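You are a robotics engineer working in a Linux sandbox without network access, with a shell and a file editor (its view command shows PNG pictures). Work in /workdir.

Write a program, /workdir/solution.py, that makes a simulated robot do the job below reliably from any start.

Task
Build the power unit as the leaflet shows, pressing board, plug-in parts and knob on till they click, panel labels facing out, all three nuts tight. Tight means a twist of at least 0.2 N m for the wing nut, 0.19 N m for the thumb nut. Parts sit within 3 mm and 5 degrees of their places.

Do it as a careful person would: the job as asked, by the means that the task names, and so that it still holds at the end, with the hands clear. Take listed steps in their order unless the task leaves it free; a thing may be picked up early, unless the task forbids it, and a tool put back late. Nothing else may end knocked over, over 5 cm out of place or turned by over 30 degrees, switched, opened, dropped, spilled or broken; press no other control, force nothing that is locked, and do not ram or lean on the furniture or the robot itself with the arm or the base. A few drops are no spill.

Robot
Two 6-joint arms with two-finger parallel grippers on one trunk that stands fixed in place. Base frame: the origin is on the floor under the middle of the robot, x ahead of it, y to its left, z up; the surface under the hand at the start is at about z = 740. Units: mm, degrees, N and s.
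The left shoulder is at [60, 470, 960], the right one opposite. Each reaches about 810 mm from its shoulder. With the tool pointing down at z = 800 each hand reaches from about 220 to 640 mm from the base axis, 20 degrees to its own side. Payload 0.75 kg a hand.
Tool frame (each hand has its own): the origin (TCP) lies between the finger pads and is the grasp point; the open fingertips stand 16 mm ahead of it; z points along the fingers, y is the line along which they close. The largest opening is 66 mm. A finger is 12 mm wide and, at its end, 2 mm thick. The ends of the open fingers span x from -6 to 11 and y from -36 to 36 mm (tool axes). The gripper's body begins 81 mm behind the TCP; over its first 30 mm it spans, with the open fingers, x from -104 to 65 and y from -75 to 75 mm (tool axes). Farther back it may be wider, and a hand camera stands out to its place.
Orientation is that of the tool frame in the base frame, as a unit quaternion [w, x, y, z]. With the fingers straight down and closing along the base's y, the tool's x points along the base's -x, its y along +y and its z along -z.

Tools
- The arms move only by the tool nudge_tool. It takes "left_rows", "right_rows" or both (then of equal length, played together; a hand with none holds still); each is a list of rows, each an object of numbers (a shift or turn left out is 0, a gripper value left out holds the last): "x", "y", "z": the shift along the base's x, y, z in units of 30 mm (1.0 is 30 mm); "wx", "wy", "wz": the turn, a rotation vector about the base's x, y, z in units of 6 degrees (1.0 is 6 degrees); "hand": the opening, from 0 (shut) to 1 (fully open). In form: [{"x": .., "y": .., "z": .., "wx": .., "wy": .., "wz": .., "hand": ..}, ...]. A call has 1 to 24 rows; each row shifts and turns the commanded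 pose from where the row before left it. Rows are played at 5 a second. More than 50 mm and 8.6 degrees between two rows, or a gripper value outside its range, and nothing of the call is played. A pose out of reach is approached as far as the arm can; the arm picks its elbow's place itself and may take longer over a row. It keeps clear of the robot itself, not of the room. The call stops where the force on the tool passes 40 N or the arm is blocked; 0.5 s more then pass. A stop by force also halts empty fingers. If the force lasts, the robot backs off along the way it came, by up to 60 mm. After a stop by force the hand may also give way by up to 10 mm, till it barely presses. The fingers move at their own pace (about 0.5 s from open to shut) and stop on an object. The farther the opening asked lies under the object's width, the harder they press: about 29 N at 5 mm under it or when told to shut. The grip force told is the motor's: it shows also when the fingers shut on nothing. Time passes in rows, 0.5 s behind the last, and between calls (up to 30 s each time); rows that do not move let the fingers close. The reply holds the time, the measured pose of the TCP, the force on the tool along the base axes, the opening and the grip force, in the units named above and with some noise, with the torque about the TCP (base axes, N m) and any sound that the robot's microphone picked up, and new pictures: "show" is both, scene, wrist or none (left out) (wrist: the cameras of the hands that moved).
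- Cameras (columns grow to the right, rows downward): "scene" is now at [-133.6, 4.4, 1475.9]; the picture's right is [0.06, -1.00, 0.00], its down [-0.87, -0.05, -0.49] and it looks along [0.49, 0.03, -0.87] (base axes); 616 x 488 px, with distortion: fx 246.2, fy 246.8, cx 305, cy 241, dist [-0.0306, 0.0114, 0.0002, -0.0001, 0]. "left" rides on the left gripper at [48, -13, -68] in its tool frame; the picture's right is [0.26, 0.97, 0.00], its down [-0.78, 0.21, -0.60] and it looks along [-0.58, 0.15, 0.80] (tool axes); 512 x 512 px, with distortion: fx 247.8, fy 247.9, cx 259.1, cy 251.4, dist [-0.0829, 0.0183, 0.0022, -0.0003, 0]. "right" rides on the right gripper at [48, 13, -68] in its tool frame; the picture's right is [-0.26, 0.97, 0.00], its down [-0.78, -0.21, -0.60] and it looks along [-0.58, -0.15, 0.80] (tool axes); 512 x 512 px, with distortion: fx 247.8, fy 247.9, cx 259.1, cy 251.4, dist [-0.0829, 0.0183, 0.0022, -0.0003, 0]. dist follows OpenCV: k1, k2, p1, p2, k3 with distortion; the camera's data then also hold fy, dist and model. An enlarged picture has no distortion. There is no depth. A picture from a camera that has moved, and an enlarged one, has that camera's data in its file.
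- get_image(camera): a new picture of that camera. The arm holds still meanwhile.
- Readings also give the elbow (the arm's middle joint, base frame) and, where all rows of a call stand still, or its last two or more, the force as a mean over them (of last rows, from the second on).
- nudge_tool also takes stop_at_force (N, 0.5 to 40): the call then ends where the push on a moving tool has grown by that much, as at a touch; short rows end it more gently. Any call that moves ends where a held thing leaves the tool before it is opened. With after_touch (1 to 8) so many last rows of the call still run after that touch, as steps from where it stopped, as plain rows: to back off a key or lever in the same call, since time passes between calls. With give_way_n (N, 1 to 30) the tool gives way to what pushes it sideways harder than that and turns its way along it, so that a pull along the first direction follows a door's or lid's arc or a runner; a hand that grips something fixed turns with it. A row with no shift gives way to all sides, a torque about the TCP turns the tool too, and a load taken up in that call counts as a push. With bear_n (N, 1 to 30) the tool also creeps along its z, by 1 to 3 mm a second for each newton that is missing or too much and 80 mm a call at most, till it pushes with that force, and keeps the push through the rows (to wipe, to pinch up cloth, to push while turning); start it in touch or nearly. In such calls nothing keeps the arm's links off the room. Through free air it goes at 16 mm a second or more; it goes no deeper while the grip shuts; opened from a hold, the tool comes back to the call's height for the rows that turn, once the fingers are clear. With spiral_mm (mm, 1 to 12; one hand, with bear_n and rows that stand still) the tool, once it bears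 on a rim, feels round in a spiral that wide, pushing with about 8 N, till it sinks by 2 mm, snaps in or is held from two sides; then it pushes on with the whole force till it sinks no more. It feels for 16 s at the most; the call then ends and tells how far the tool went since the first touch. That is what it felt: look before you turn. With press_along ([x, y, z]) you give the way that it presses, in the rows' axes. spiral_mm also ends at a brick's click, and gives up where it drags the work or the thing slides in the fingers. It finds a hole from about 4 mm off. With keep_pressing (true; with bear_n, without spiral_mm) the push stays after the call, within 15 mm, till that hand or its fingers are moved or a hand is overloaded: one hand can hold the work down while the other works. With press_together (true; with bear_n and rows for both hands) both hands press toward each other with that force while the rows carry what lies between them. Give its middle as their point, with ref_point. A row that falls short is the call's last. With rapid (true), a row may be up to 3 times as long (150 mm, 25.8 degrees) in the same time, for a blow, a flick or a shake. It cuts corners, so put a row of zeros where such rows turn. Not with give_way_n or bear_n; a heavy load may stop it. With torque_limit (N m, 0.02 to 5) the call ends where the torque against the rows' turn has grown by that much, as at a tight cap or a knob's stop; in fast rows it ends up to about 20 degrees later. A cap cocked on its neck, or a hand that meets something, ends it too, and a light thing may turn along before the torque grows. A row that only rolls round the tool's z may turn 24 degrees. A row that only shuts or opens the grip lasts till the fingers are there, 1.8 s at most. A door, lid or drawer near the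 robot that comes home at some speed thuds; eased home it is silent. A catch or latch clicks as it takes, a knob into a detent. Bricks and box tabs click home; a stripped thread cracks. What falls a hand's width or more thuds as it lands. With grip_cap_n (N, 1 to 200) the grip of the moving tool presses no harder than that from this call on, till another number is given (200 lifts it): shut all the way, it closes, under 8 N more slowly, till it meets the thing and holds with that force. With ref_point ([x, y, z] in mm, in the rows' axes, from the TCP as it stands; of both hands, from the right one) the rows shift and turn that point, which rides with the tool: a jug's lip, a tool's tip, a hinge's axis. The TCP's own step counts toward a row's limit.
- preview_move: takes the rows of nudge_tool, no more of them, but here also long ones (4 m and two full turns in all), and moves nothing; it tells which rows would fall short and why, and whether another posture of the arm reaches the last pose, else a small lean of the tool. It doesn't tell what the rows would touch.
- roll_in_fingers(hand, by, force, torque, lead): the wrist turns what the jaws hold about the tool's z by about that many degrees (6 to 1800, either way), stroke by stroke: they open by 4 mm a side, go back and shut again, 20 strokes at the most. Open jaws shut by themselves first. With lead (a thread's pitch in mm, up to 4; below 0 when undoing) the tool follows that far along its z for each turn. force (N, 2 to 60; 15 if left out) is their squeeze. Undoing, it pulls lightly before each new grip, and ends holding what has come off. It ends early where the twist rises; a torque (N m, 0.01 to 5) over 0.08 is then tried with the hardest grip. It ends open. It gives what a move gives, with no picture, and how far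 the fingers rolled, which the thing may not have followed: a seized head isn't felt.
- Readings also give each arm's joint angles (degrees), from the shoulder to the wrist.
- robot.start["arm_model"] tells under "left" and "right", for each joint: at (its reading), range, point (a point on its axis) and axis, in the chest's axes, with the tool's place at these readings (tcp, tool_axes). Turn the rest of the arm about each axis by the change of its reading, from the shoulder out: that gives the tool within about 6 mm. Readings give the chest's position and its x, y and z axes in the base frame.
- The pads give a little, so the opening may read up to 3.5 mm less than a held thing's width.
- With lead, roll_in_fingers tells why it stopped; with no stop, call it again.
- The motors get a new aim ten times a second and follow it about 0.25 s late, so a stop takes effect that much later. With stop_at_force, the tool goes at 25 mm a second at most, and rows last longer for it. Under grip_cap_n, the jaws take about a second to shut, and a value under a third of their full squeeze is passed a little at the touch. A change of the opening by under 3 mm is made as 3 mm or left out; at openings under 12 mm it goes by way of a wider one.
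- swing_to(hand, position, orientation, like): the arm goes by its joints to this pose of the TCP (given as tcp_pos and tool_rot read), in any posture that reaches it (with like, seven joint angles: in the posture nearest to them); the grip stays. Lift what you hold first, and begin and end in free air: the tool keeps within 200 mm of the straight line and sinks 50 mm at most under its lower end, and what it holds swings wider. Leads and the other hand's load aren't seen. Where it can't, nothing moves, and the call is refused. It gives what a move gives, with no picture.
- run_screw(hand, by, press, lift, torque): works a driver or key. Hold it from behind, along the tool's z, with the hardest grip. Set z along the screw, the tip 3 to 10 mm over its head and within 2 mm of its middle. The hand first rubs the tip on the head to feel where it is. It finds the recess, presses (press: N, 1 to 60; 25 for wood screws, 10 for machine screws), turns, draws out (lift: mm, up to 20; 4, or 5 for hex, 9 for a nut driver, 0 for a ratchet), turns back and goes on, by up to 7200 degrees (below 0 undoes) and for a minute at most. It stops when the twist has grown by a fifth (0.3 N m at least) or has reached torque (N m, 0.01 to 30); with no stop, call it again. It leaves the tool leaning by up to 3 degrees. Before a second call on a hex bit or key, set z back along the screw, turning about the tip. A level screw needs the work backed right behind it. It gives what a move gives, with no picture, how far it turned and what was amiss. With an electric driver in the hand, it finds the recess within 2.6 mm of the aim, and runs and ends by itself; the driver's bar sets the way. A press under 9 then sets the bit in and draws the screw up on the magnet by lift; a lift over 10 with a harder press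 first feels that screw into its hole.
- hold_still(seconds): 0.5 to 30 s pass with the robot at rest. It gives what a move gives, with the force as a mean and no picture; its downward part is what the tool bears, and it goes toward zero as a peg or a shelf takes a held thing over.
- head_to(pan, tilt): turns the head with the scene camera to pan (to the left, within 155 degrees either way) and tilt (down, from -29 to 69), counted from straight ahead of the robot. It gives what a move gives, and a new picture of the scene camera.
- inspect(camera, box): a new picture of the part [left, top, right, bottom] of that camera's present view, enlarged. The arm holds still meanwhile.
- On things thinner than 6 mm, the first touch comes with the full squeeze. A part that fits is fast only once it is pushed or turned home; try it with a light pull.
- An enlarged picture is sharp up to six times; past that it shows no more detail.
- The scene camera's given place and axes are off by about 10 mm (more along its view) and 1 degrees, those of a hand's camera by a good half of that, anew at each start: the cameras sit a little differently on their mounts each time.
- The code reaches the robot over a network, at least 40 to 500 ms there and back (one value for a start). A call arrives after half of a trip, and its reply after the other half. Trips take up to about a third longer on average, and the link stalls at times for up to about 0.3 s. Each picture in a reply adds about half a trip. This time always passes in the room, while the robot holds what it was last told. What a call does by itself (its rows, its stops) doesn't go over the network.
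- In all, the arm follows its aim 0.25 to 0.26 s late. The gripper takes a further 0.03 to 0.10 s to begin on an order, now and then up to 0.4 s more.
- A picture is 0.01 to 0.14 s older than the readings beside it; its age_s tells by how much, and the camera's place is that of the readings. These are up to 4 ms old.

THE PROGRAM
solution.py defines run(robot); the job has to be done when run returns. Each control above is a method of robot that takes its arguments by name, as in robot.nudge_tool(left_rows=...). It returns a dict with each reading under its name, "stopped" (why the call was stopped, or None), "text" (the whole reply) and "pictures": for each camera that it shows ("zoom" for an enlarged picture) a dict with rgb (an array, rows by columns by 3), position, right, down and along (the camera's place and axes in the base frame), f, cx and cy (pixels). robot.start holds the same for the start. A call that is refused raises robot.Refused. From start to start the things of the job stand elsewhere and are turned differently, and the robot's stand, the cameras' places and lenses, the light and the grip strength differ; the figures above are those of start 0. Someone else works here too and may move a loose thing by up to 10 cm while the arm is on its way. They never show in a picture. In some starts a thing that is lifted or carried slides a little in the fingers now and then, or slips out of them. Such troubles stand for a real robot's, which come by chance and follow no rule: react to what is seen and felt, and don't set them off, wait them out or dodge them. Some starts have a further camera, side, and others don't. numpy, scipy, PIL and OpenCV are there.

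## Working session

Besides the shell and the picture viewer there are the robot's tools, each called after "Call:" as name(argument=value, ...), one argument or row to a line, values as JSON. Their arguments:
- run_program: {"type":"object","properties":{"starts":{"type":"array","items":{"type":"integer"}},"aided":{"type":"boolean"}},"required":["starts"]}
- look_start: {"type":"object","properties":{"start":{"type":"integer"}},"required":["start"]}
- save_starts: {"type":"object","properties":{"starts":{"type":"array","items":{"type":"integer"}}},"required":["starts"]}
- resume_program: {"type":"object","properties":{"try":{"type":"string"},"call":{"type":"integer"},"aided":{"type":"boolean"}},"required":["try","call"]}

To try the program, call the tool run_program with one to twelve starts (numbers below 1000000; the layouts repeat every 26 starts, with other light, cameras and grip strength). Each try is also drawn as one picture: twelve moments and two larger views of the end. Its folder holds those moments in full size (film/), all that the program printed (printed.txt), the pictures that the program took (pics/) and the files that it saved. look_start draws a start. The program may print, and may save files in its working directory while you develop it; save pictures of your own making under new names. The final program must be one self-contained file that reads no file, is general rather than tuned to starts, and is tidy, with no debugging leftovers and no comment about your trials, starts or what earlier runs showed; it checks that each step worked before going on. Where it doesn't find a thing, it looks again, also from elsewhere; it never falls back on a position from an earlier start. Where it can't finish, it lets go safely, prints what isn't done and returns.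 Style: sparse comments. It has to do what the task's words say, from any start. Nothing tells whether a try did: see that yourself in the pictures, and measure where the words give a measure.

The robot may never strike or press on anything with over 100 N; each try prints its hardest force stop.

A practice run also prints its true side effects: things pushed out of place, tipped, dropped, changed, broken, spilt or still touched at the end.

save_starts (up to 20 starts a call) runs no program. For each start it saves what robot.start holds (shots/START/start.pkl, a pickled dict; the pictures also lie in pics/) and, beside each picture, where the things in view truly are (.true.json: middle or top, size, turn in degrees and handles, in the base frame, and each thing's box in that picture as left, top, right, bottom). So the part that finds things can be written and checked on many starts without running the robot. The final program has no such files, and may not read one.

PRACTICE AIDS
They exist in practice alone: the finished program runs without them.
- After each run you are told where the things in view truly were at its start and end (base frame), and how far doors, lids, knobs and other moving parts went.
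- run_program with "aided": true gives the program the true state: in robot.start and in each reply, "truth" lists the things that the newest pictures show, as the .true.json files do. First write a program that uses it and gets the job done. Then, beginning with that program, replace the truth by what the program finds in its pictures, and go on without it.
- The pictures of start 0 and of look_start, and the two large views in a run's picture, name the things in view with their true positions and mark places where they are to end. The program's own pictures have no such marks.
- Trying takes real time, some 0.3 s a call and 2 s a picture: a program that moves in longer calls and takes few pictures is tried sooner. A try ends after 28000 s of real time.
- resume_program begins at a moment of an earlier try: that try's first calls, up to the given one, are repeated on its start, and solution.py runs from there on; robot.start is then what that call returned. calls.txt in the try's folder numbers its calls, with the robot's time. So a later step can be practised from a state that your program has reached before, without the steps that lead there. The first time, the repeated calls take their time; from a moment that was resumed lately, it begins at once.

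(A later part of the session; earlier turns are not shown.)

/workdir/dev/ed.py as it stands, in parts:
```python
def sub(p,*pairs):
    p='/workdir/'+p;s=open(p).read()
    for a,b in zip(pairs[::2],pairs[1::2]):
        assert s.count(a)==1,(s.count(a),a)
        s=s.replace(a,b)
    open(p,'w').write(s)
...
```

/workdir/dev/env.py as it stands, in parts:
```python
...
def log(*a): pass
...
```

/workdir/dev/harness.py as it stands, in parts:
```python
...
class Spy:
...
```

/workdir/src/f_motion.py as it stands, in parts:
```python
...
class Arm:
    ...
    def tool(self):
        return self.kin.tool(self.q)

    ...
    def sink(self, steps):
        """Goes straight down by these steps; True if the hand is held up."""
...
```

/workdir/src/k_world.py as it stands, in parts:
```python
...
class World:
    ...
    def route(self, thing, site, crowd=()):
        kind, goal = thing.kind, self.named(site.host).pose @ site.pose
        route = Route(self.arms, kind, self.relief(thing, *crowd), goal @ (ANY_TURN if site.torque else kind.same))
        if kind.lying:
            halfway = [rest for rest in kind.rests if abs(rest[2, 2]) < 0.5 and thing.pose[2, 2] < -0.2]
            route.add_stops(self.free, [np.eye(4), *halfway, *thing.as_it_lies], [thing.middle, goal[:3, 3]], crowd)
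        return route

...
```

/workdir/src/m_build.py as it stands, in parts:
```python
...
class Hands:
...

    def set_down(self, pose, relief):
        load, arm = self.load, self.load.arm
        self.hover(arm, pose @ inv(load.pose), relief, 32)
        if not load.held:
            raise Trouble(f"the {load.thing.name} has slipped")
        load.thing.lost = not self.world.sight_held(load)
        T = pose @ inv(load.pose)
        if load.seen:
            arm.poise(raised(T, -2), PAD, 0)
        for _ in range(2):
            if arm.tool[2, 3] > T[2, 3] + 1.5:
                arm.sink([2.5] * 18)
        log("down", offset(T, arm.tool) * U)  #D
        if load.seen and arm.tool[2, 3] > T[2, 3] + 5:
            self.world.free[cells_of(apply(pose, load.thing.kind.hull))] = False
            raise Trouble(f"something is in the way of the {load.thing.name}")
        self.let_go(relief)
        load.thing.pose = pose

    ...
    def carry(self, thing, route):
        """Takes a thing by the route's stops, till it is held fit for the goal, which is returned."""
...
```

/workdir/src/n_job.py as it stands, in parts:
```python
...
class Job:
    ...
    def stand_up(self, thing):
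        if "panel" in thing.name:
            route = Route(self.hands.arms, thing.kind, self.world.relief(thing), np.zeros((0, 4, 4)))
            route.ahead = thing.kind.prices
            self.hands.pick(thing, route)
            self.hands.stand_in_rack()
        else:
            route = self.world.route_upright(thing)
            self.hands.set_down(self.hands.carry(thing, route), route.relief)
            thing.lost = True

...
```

```bash
cd /workdir && awk '$1>=404 && $1<=419' runs/048_start211/trace.txt | cut -c1-150; awk '$1>=438 && $1<=449' runs/048_start211/trace.txt | cut -c1-150; cat src/f_motion.py
```

```text
404 l 3 [0.7 -0.4 35.9] [301.1 -27.2 769.1] [-48.4 47.1 84.5 -63.3 50.7 115.7] [6.8 -8.4 -7.1] 32.1
406 l 16 [24.4 197.6 5.4] [329.4 182.6 785.7] [-45.6 44.0 79.2 -2.6 86.7 1.3] [7.4 -8.0 -5.5] 32.1
408 l 3 [-8.7 3.0 -31.0] [323.6 184.0 766.4] [-46.1 45.7 80.4 -2.6 84.2 1.0] [1.9 -1.6 3.6] 32.1
409 l 3 [-0.0 -0.0 -8.8] [321.9 184.8 758.5] [-46.2 46.5 80.7 -2.7 83.3 0.9] [0.5 -0.2 2.3] 32.1
410 l 1 [-0.0 -0.0 -2.5] [321.9 184.6 755.9] [-46.2 46.7 80.7 -2.7 82.9 0.9] [1.4 -0.8 2.4] 32.1
411 l 1 [-0.0 0.0 -2.5] [321.9 184.7 753.5] [-46.2 47.0 80.7 -2.7 82.6 0.9] [1.0 -0.1 3.4] 32.1
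412 l 1 [-0.0 0.0 -2.5] [321.8 184.8 750.8] [-46.2 47.3 80.7 -2.7 82.3 0.9] [1.2 0.3 2.5] 32.1
413 l 1 [-0.0 0.0 -2.5] [321.5 185.2 748.5] [-46.2 47.6 80.7 -2.7 82.1 0.9] [0.9 -0.3 5.2] 32.1
414 l 1 [-0.0 0.0 -2.5] [320.9 186.0 747.1] [-46.2 47.9 80.7 -2.7 82.2 0.9] [-6.0 5.7 9.3] 32.1
415 l 1 [-0.0 0.0 -2.5] [319.8 186.7 744.8] [-46.2 48.2 80.7 -2.7 82.2 1.0] [-5.5 6.3 10.3] 31.9
416 l 1 [-0.0 0.0 -2.5] [319.9 186.7 744.8] [-46.2 48.2 80.7 -2.7 82.2 1.1] [-6.7 8.7 13.6] 31.9
417 l 2 [2.1 -1.2 10.9] [320.3 186.2 745.2] [-46.2 48.2 80.6 -2.7 82.2 1.0] [-3.4 3.4 0.0] 31.9
418 l 2 [0.0 0.0 0.0] [320.3 186.2 745.1] [-46.2 48.2 80.6 -2.7 82.2 1.0] [-3.8 2.5 -0.3] 38.9
419 l 4 [-0.0 0.6 41.6] [320.9 185.3 780.8] [-46.2 44.0 80.7 -2.7 86.2 1.0] [6.7 -6.8 -5.1] 38.9
439 l 41 [-28.2 19.9 -43.2] [320.5 189.6 782.7] [-35.4 17.2 134.4 -80.8 19.8 -61.6] [1.2 -1.2 2.0] 65.9
441 l 1 [-2.2 -0.4 -6.1] [317.5 189.5 775.8] [-36.0 18.2 134.7 -83.5 19.0 -58.9] [2.1 0.7 3.2] 65.9
442 l 2 [4.2 -1.7 -9.3] [319.0 188.8 765.7] [-35.7 20.5 134.7 -91.8 19.2 -49.5] [-2.9 1.3 3.1] 65.9
443 l 3 [-2.6 -0.1 -11.1] [318.6 189.2 754.1] [-35.7 22.8 134.7 -98.7 19.3 -42.5] [-1.1 1.4 3.0] 65.9
444 l 2 [-2.2 -0.0 -6.5] [318.3 187.8 749.6] [-36.0 23.8 134.7 -103.1 19.5 -38.2] [1.8 -1.0 3.1] 65.9
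445 l 1 [-2.0 1.4 -2.0] [316.7 188.5 748.0] [-36.0 24.0 135.0 -104.5 19.6 -36.5] [1.2 -1.0 2.6] 65.9
446 l 2 [0.0 0.0 0.0] [315.5 188.3 747.2] [-36.0 24.2 135.0 -104.2 19.9 -36.7] [1.5 -1.8 0.1] 9.7
447 l 2 [0.0 0.0 0.0] [315.6 189.0 747.0] [-36.0 24.2 135.2 -105.1 19.8 -35.9] [1.8 -0.6 1.8] 43.7
448 l 2 [3.4 -1.4 3.6] [314.9 189.4 746.6] [-36.0 24.2 135.2 -104.4 19.8 -36.7] [1.8 -0.6 -3.1] 43.7
449 l 4 [-2.8 0.8 32.9] [314.0 189.8 776.8] [-36.0 17.8 135.7 -87.9 19.4 -54.4] [5.2 -5.0 -5.7] 43.7


# ---------------------------------------------------------------- moving an arm with soft, sticky joints

STIFFNESS = np.array([43, 265, 227, 78, 37, 10.4]) * 1000
SAG = np.array([0, 0.133, 0.11, 0, 0, 0]) * DEG / 1000
PLAY = np.array([0.13, 0.0, 0.38, 0.17, 0.15, 0.2]) * DEG
OPENING = 66.0
ROW_UNITS = np.repeat((30, 6 * DEG), 3)
DOWN = ry(np.pi)
CLEAR_SIGHT = unit(np.array([0, -0.4, 1]))
PARK = np.array([0, -20, 115, 0, 85, 0]) * DEG


class Trouble(Exception):
    """A step did not go as planned."""


class Stopped(Trouble):
    """The robot ended a move early."""


class Missing(Trouble):
    """A part is gone from where it was put in."""


class Arm:
    def __init__(self, robot, side):
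        self.robot, self.side, self.shoulder = robot, side, shift(SHOULDERS[side])
        self.heard, self.twists = "", []
        self.lens, self.bench_tint, self.balance = None, None, np.ones(3, np.float32)
        self.note(robot.start)
        self.kin = Kinematics(side)
        self.aim = self.q + self.lead(self.q, 0)

    def nominal(self, q):
        return chain(self.shoulder, q)[-1]

    def note(self, reply):
        q = np.delete(reply[self.side + "_joint angles"], 2) * DEG
        q[[0, 3, 5]] *= -1 if self.side == "left" else 1
        frames = chain(self.shoulder, q)
        J = jacobian(frames, frames[-1, :3, 3])[:3]
        miss = reply[self.side + "_tcp_pos"] - frames[-1, :3, 3]
        self.reply, self.q = reply, q + J.T @ np.linalg.solve(J @ J.T + 250 ** 2 * np.eye(3), miss)
        self.width = reply[self.side + "_width"]
        self.listen(reply)

    def listen(self, reply):
        self.heard += "".join(line for line in reply["text"].splitlines() if line.startswith("heard"))
        return reply

    @property
    def tool(self):
        return self.kin.tool(self.q)

    @property
    def clicked(self):
        return "click" in self.heard or "snap" in self.heard

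    @property
    def parked(self):
        return abs(self.q - PARK).max() < 5 * DEG

    @property
    def squeezing(self):
        return self.reply[self.side + "_grasp_force"] > 8

    @property
    def torque(self):
        return self.reply[self.side + "_wrist_torque"][2]

    def lead(self, q, way):
        """How far the aim lies ahead of joints that move this way."""
        torque = gravity(chain(self.shoulder, q))
        return way * (PLAY + (0, 0.1 * DEG / 1000 * max(torque[1], 2000), 0, 0, 0, 0)) - SAG * torque

    def leverage(self, q):
        """The motion of the pads per motion of the joints."""
        frames = chain(self.kin.base, q + self.kin.bent(q))
        return jacobian(frames, apply(frames[-1], PAD))

    def nudge(self, steps, width=None, **options):
        rows = [dict(zip(("x", "y", "z", "wx", "wy", "wz"), (step / ROW_UNITS).tolist())) for step in steps]
        if width is not None:
            rows[0]["hand"] = float(np.clip(width / OPENING, 0, 1))
        for i in range(0, len(rows), 24):
            self.note(self.robot.nudge_tool(**{self.side + "_rows": rows[i:i + 24]}, **options))
            if self.reply["stopped"] or "out of reach" in self.reply["text"]:
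                self.aim = self.q + self.lead(self.q, 0)
                self.kin.shunned += [] if self.reply["stopped"] else [self.tool]
                raise Stopped(f"the {self.side} arm fell short ({self.reply['stopped'] or 'out of reach'})")

    def grip(self, width, **options):
        self.nudge(np.zeros((2, 6)), width, **options)

    def play(self, path, width=None, push=None, **options):
        """Leads the joints through the path, a row each; with `push`, against something, with a force and torque each."""
        steps, last, T = [], self.q, self.nominal(self.aim)
        rest = self.lead(last, 0)
        way = np.clip((self.aim - last - rest) / (self.lead(last, 1) - rest), -1, 1)
        if push is not None:
            way = np.sign(push[0] @ self.leverage(last)) * (0, push[0][2] != 0, 0, 0, 0, push[0][5] != 0)
        for i, q in enumerate(path):
            way = np.clip(way + (q - last) / (0.03 * DEG), -1, 1)
            aim = q + self.lead(q, way) + (0 if push is None else push[i] @ self.leverage(q) / STIFFNESS)
            last, before, T = q, T, self.nominal(aim)
            step = offset(before, T)
            parts = int(max(norm(step[:3]) / 48, norm(step[3:]) / (8.5 * DEG))) + 1
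            steps += [step / parts] * parts
        self.nudge(steps, width, **options)
        self.aim = self.q + self.lead(self.q, way) if push is None else aim

    def relax(self):
        self.play([self.q] * 2, push=np.zeros((2, 6)))

    def shove(self, force):
        """Presses down and eases off again in one call, so that no click falls between two calls."""
        self.play([self.q] * 8, push=np.outer([force] * 7 + [2], (0, 0, -1, 0, 0, 0)))

    def jiggle(self, twist):
        """Bears down lightly while it leans to all sides in turn, and twists to and fro."""
        pushes = [(1.5 * np.cos(a), 1.5 * np.sin(a), -3, 0, 0, 6000 * twist * np.sin(1.5 * a)) for a in np.arange(12) * 60 * DEG]
        self.play([self.q] * 13, push=np.array([*pushes, (0, 0, -2, 0, 0, 0)]))

    def stroke(self, T, axis, relief):
        """The joint path that turns the hand from T clockwise about the upright axis, as far as it goes."""
        tools = np.array([about(axis, rz(-a * DEG)) @ T for a in range(0, 335, 5)])
        good = (slack(self.kin.rough_joints(tools)) > 0) & (relief.pinch(tools, 36, True) < 3)
        return np.array([self.kin.joints(T) for T in tools[:np.argmin(np.r_[good, False])]])

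    def twist(self, path):
        """Turns on along the path, bearing down lightly. Returns the twist beyond that of free running, N m."""
        self.play(path, push=[np.array([0, 0, -1.5, 0, 0, -1])] * len(path))
        self.twists.append(self.torque)
        readings, free = self.twists[-1:], np.median(self.twists)
        while len(readings) < 4 and np.mean(readings) > free + 0.16:
            self.nudge(np.zeros((1, 6)))
            readings.append(self.torque)
            log("readings", np.array(readings) * 100, free)  #D
        return np.mean(readings) - free

    def take_up_play(self):
        """Brings the shoulder's aim to where that joint is about to sink."""
        before, play = self.aim, (self.q + self.lead(self.q, 0.8) - self.aim) * (0, 1, 0, 0, 0, 0)
        if play[1] > 0.25 * DEG:
            self.aim = before + play
            log("play", play[1] / DEG)  #D
            self.nudge([offset(self.nominal(before), self.nominal(self.aim))])

    def creep(self, move, free=True):
        """Shifts the hand down without turning its aim, which it follows far more steadily."""
        before, frames = self.q, chain(self.shoulder, self.q)
        gain = self.leverage(self.q) @ np.linalg.inv(jacobian(frames, frames[-1, :3, 3]))
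        step, rows = np.linalg.solve(gain[:3, :3], move), int(norm(move) / 4) + 1
        self.aim = joints_for(inv(self.shoulder) @ shift(step) @ self.nominal(self.aim))
        self.nudge([np.r_[step / rows, 0, 0, 0]] * rows)
        if free:
            way = np.sign(self.q - before) * (abs(self.q - before) > 0.15 * DEG)
            self.aim = self.q + np.clip(self.aim - self.q, *(self.lead(self.q, np.where(way, way, k)) for k in (-1, 1)))

    def paced(self, path, speed=40.0):
        """The dense joint path in rows of at most `speed` mm, easing in and out."""
        path = np.array(path)
        poses = [self.nominal(q) for q in path]
        steps = np.array([offset(a, b) for a, b in zip(poses, poses[1:])])
        length = np.r_[0, np.cumsum(np.maximum(norm(steps[:, :3], axis=1) / speed, norm(steps[:, 3:], axis=1) / (7.4 * DEG)))]
        n = int(length[-1] + 1) + (length[-1] > 0.5)
        pace = np.minimum(np.minimum(np.arange(n), np.arange(n)[::-1]) + 0.5, 1)
        at = np.cumsum(pace) / pace.sum() * length[-1]
        return np.array([np.interp(at, length, joint) for joint in path.T]).T

    def follow(self, path, width=None, speed=40.0):
        self.play(self.paced(path, speed), width)

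    def swing(self, q, width=None):
        self.follow(np.linspace(self.q, q, 20), width)

    def line(self, start, end, step):
        d = offset(start, end)
        n = int(max(norm(d[:3]) / step, norm(d[3:]) / (6 * DEG))) + 1
        return [self.kin.joints(moved(start, d * k / n)) for k in range(1, n + 1)]

    def slide(self, T, speed=12.0, width=None):
        self.play(self.line(self.tool, T, speed), width)

    def rise(self, height, speed=12.0):
        self.slide(raised(self.tool, height), speed)

    def miss(self, T, points):
        """How far sideways these points of the tool are from where T puts them."""
        return norm((apply(T, points) - apply(self.tool, points))[..., :2], axis=-1).max()

    def bearings(self, T):
        out = unit((T - self.shoulder)[:3, 3] * (1, 1, 0))
        return np.array([out, np.cross(UP, out), UP])

    def aloft(self, T, height, reserve):
        return shift((reserve, reserve, height) @ self.bearings(T)) @ T

    def poise(self, T, point, slant=1.0):
        """Comes down over T on a slant, so that no joint has to turn back through its play."""
        if self.tool[2, 3] < T[2, 3] + 24:
            self.slide(self.aloft(T, 32, 3.5 * slant))
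        self.slide(self.aloft(T, 17, 2.2 * slant), 8)
        self.close_in(self.aloft(T, 7, 0.7 * slant), point)

    def close_in(self, T, point):
        self.take_up_play()
        axes, radius = self.bearings(T), norm((T - self.shoulder)[:2, 3])
        out, side, up = axes @ (apply(T, point) - apply(self.tool, point))
        if -0.1 < side < 0.4:
            side = 0
        else:
            side += (np.sign(side) * PLAY[0] - self.aim[0] + self.q[0]) * radius * (0.8 if side > 0 else 0.5)
        self.creep((min(out, 0), side, min(up, 0)) @ axes)

    def sink(self, steps):
        """Goes straight down by these steps; True if the hand is held up."""
        short = 0.0
        self.take_up_play()
        for step in steps:
            height = self.tool[2, 3]
            self.creep(-step * UP, free=False)
            short = max(0.7 * short + 0.9 * step - height + self.tool[2, 3], 0)
            if short > 2.3:
                return True
        return False

    def travel(self, T, relief, width=None, load=np.zeros((0, 3))):
        """Takes the hand and its load over everything to T."""
        points = np.vstack([hand_at(self.width), hand_at(width or 0), load])
        ends = np.array([self.q, self.kin.joints(T)])
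        drawn_in = np.where((1, 0, 0, 0, 0, 1), ends, PARK)
        for straight, corners in ((True, ends), (False, ends), (False, [ends[0], *drawn_in, ends[1]])):
            way = [q for a, b in zip(corners, corners[1:])
                   for q in np.linspace(a, b, 3 + int((abs(b - a) * (30, 30, 25, 12, 12, 8)).max()))]
            poses = np.array([self.kin.tool(q) for q in way])
            if straight:
                poses[:, :3, 3] = np.linspace(poses[0, :3, 3], T[:3, 3], len(poses))
            lift = np.maximum(relief.lift(posed(poses, points)) + 16, 0)
            z = np.pad(poses[:, 2, 3] + np.minimum(lift, 170), 1)
            z = np.max([z[2:], z[1:-1], z[:-2]], 0)
            poses[:, 2, 3] = np.minimum(np.maximum.accumulate(z), np.maximum.accumulate(z[::-1])[::-1])
            path = np.array([self.q, *self.line(self.tool, poses[0], 15), *map(self.kin.joints, poses[1:]),
                             *self.line(poses[-1], T, 15)])
            if lift.max() < 170 and slack(path).min() > -7 * DEG and abs(np.diff(path, axis=0)).max() < 25 * DEG:
                break
        path[:, 1] = np.minimum(path[:, 1], HIGHEST[1])
        if poses[0, 2, 3] > self.tool[2, 3] + 25:
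            start = len(self.line(self.tool, poses[0], 15))
            self.follow(path[:start + 1], speed=25)
            path = np.vstack([self.q, path[start:]])
        self.follow(path, width, 30 if len(load) else 40)

    def watch(self, point):
        """Turns the camera to the point from near the shoulder."""
        postures = [np.r_[heading(point - self.shoulder[:3, 3]), np.array([-35, 120, 0, pitch, 0]) * DEG] for pitch in range(20, 90, 3)]
        self.swing(max(postures, key=lambda q: unit(apply(inv(self.kin.tool(q) @ self.kin.eye), point)) @ CLEAR_SIGHT))

    def close_view(self, points, margin):
        """An enlarged picture of these points and `margin` mm around them."""
        p = apply(inv(self.tool @ self.kin.eye), points)
        p[:, 2] = np.maximum(p[:, 2], 0.6 * norm(p[:, :2], axis=1))
        pixels = np.clip(cv2.projectPoints(p, 0 * UP, 0 * UP, *self.lens)[0][:, 0], 0, 512)
        half = np.clip(np.ptp(pixels, axis=0).max() / 2 + margin * self.lens[0][0, 0] / p[:, 2].mean(), 50, 256)
        middle = np.clip((pixels.min(0) + pixels.max(0)) / 2, half, 512 - half)
        return self.picture([*(middle - half), *(middle + half)] if half < 215 else None)

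    def picture(self, box=None):
        if box is None:
            picture = self.listen(self.robot.get_image(camera=self.side))["pictures"][self.side]
            self.lens = lens_of(picture)
        else:
            picture = self.listen(self.robot.inspect(camera=self.side, box=[int(b) for b in box]))["pictures"]["zoom"]
        view = View(picture)
        view.arm, view.width = self, self.width
        view.q = joints_for(inv(self.shoulder) @ view.read @ inv(MOUNTS[self.side]))
        return self.locate(view)

    def locate(self, view):
        view.tool = self.kin.tool(view.q)
        view.pose, view.hand = view.tool @ self.kin.eye, finger_bodies(view.tool, view.width)
        return view
```

```bash
cd /workdir && cat dev/env.py | cut -c1-200; cat dev/ed.py; cat dev/ev.sh; head -5 dev/vis.py
```

```text
import glob,pickle,json,sys,time
for _f in sorted(glob.glob('/workdir/src/*.py')): exec(compile(open(_f).read(),_f,'exec'))
sys.path.insert(0,'/workdir/dev')
from vis import stitch,save,grid,bright,plot
np.set_printoptions(precision=2,suppress=True,linewidth=200)
def draw(view,bodies,others=(),im=None,k=1,g=.7,col=None):
    if im is None: im=cv2.resize(bright(view.rgb,g),None,fx=k,fy=k,interpolation=cv2.INTER_CUBIC)
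    for i,(s,T) in enumerate(bodies):
        if len(s.a)==0: continue
        o=Outline(view,s,T,[b for j,b in enumerate(bodies) if j!=i]+list(others),2500)
        if not len(o): continue
        for p,sg in zip(o.place(T)[0],o.signed):
            cv2.circle(im,tuple(int(x) for x in ((p+.5)*k-.5)*16),10,col or ((255,0,0) if sg else (255,0,255)),-1,cv2.LINE_AA,4)
    return im
def lab(im,t):
    im=np.ascontiguousarray(im);cv2.putText(im,str(t),(3,16),0,.55,(0,0,0),4);cv2.putText(im,str(t),(3,16),0,.55,(255,255,0),1);return im
def ortho(views,poses,x0,x1,y0,y1,z,k=6,step=10,g=.8):
    Y,X=np.mgrid[y1:y0:-1/k,x0:x1:1/k];ims=[]
    for v,T in zip(views,poses):
        uv=v.project(apply(T,np.stack([X,Y,X*0+z],-1))).astype(np.float32)
        im=cv2.remap(v.rgb,uv[...,0],uv[...,1],cv2.INTER_CUBIC).astype(np.float32);im[~v.inside(uv)]=np.nan;ims.append(im)
    im=bright(np.nan_to_num(np.nanmedian(ims,0) if len(ims)>1 else ims[0]),g)
    for x in np.arange(np.ceil(x0/step)*step,x1,step):
        cv2.putText(im,'%g'%x,(int((x-x0)*k)-8,12),0,.4,(255,255,0),1)
        for y in np.arange(np.ceil(y0/step)*step,y1,step):
            cv2.drawMarker(im,(int(round((x-x0)*k)),int(round((y1-y)*k))),(255,0,0),0,5);cv2.putText(im,'%g'%y,(0,int((y1-y)*k)+4),0,.4,(255,255,0),1)
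    return im
def tune(make,P,free,views,poses,priors=None,others=None,it=(4,3,2.5,2.5),sig=1.5):
    """fit shape parameters and one pose per view"""
    P=dict(P);poses=list(poses);p0=list(poses);P0=dict(P)
    for width in it:
        sh=make(P);alt=[make({**P,k:P[k]+.01}) for k in free];n=len(free);N=n+6*len(views)
        H=np.zeros((N,N));g=np.zeros(N);sc=[]
        H[:n,:n]=np.eye(n)/sig**2;g[:n]=[(P0[k]-P[k])/sig**2 for k in free]
        for i,(v,T) in enumerate(zip(views,poses)):
            o=Outline(v,sh,T,others[i] if others else getattr(v,'hand',()),2500);s=slice(n+6*i,n+6*i+6)
            pr=spread(30,30,10,10) if priors is None else priors
            H[s,s]+=pr;g[s]+=pr@offset(T,p0[i])
            if len(o)<10: continue
            e,st,J=o.match(T,int(width+1),1,.7*width);A=np.zeros((len(e),N));A[:,s]=J
            for j,a in enumerate(alt):
                dp=((a.a-sh.a)[o.edge]*(1-o.along[:,None])+(a.b-sh.b)[o.edge]*o.along[:,None])/.01
                A[:,j]=((dp@T[:3,:3].T)*J[:,:3]).sum(1)
            w=o.weight*st/(1+(e/(.5*width))**2)**2*.3
            H+=(A*w[:,None]).T@A;g+=A.T@(w*e);sc.append(o.weight@(st/(1+(e/1.5)**4))/o.weight.sum())
        d=np.linalg.solve(H,g)
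        for j,k in enumerate(free): P[k]+=d[j]
        poses=[moved(T,d[n+6*i:n+6*i+6]) for i,T in enumerate(poses)]
    sd=np.sqrt(np.diag(np.linalg.inv(H)))
    print('scores',np.array(sc));print(', '.join(f'{k}={P[k]:.2f}'+('?' if sd[j]>.3 else '') for j,k in enumerate(free)))
    return P,poses
def truth(s):
    T={}
    for t in json.load(open(f'/workdir/shots/{s}/pics/000_scene.true.json'))['things']: T[t['name']+('2' if t['name'] in T else '')]=t
    return T
def readpose(r,h):
    q=r[h+'_tool_rot'];T=shift(r[h+'_tcp_pos']);T[:3,:3]=Rotation.from_quat([*q[1:],q[0]]).as_matrix();return T
class FakeArm:
    def __init__(s,side): s.balance=np.ones(3);s.side=side;s.kin=Kinematics(side);s.shoulder=shift(SHOULDERS[side])
    locate=Arm.locate
def mkview(l,A):
    v=View.__new__(View);v.rgb=cv2.imdecode(l['jpg'],1);v.f,v.c,v.read,v.q,v.width=l['f'],l['c'],l['read'],l['q'],l['width']
    v.size=np.array(v.rgb.shape[1::-1]);v.blurred={};v.shape=v.codes=None;v.arm=A[l['side']];return v.arm.locate(v)
def packview(v,**k): return dict(side=v.arm.side,jpg=cv2.imencode('.png',v.rgb)[1],f=v.f,c=v.c,read=v.read,q=v.q,width=v.width,**k)
def survey_data(s):
    L=pickle.load(open(glob.glob(f'/workdir/runs/01[78]_start{s}/log.pkl')[0],'rb'));A={h:FakeArm(h) for h in SHOULDERS}
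    try:
        for h,(m,e) in pickle.load(open(f'/workdir/dev/cal{s}.pkl','rb')).items(): A[h].kin.mount,A[h].kin.errors=m,e
    except FileNotFoundError: pass
    return A,[mkview(l,A) for l in L]
U=np.array([1,1,1,57.3,57.3,57.3])
def closeups():
    L,C=pickle.load(open('/workdir/runs/019_start18/log.pkl','rb'));A={h:FakeArm(h) for h in SHOULDERS};Z={}
    for h,(m,e) in C.items(): A[h].kin.mount,A[h].kin.errors=m,e
    for l in L: v=mkview(l,A);v.P=l.get('P');Z.setdefault(l['tag'],[]).append(v)
    return A,Z
def run_views(suffix,lo=0,hi=55,A=None):
    d=sorted(glob.glob(f'/workdir/runs/*{suffix}'))[-1];A=A or {h:FakeArm(h) for h in SHOULDERS};V=[]
    for n in sorted(int(os.path.basename(f)[:-4]) for f in glob.glob(d+'/v/*.pkl')):
        if lo<=n<=hi: V.append(mkview(pickle.load(open(f'{d}/v/{n}.pkl','rb')),A));V[-1].n=n
    return A,V
NOTES=[]
def note(*a): NOTES.extend(a)
def log(*a): pass
def snap(*a): pass
def load_world(s,A=None):
    C,TH,lf,fr=pickle.load(open(f'/workdir/dev/W{s}.pkl','rb'));A=A or [FakeArm(h) for h in SHOULDERS]
    for a in A: a.kin.mount,a.kin.errors=C[a.side]
    W=World(A);W.things=[Thing(n,T) for n,T in TH];W.leaflet,W.free=lf,fr;return W
def checkpoint(*a): pass
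def state(path):
    "arms and world as dumped in runs/PATH.pkl"
    d=pickle.load(open(f'/workdir/runs/{path}.pkl','rb'));A={h:FakeArm(h) for h in SHOULDERS};W=World(list(A.values()));W.leaflet,W.free=d['leaflet'],d['free'];W.things=[Thing(*t[:2]) for t in d['thin
    for t,(_,_,h,v) in zip(W.things,d['things']): t.host,t.votes=None if h is None else W.things[h],v
    for a,x in zip(A.values(),d['arms']): a.kin.mount,a.kin.errors,a.aim,a.balance,a.lens,a.bench_tint=(*x,np.array([.23,0]))[:6]
    return A,W
def wrap(a): return (a+np.pi)%(2*np.pi)-np.pi
def fitview(run,n,A):
    "view n of a run with the fit that was logged for it"
    d=f'/workdir/runs/{run}/v/{n}';v=mkview(pickle.load(open(d+'.pkl','rb')),A);F=pickle.load(open(d+'.fit','rb'));v.pose=F['pose'];v.n=n
    return v,F['T'],[(SHAPES[k],T) for k,T in F['others']],F
def sub(p,*pairs):
    p='/workdir/'+p;s=open(p).read()
    for a,b in zip(pairs[::2],pairs[1::2]):
        assert s.count(a)==1,(s.count(a),a)
        s=s.replace(a,b)
    open(p,'w').write(s)
def cut(p,a,b,new):
    "replace from marker a up to (not including) marker b; b=None: to the end"
    p='/workdir/'+p;s=open(p).read();assert s.count(a)==1,(s.count(a),a);i=s.index(a);j=s.index(b,i+1) if b else len(s)
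    open(p,'w').write(s[:i]+new+s[j:])
#!/bin/bash
# events of a batch: drops, troubles, ends
for d in runs/$1_*; do echo "== ${d#runs/}"; grep -E "DROPPED|TROUBLE|GAVE UP|ALL |Error|left the tool" $d/log.txt | grep -v "TROUBLE dropped\|TEXT" | sed -E 's/^([0-9]+) [0-9]+ /\1 /; s/!!! TROUBLE (the )?//; s/== DROPPED ([a-z ]+) \[.*/v\1/; s/arm fell short \(stopped in row [0-9]+ \([a-z]+ hand\): //; s/; the commanded.*//' | cut -c1-70 | tr '\n' ';'; echo; done
import numpy as np,cv2,pickle
def stitch(pics,F=None):
    F=F or np.mean([p['f'] for p in pics])
    x0=min(-p['cx']/p['f'] for p in pics);x1=max((512-p['cx'])/p['f'] for p in pics)
    y0=min(-p['cy']/p['f'] for p in pics);y1=max((512-p['cy'])/p['f'] for p in pics)
```

```bash
cd /workdir && python3 - <<'E'
exec(open('dev/ed.py').read())
sub('src/m_build.py','''    def set_down(self, pose, relief):
        load, arm''','''    def set_down(self, pose, relief, feel=True):
        load, arm''','''                arm.sink([2.5] * 18)
''','''                arm.sink([2.5] * (18 if feel else int((arm.tool[2, 3] - T[2, 3]) / 2.5 + 0.5)))
''')
sub('src/n_job.py','self.hands.carry(thing, route), route.relief)\n            thing.lost','self.hands.carry(thing, route), route.relief, feel=False)\n            thing.lost')
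E
cat > dev/full.sh <<'E'
#!/bin/bash
# the real program with logging, self-contained
cd /workdir
{ cat src/*.py; echo; echo "import glob,pickle,json,sys,time"; cat dev/vis.py; sed -n '5,$p' dev/env.py; sed -n '3,$p' dev/harness.py; cat <<EOT
TRIES=10;real=run
def run(robot):
  try: real(Spy(robot));log('ALL OVER')
  except Exception: log(traceback.format_exc());print('CRASH')
EOT
} > solution.py
E
dev/full.sh; python3 -c "
import runpy;g=runpy.run_path('solution.py');print(len(g))"; python3 dev/lint.py; df -h /workdir | tail -1; du -sh runs
cp -r src bak/src_ctx14
```

```text
240
attr? {'CELLS', 'from_matrix', 'askew', 'as_rotvec', 'CORNER', 'SPREAD', 'from_rotvec', 'setter'}
name? set() unused set()
2771 lines; long: 6
/dev/vda        252G   14G   68G  18% /
13G	runs
```

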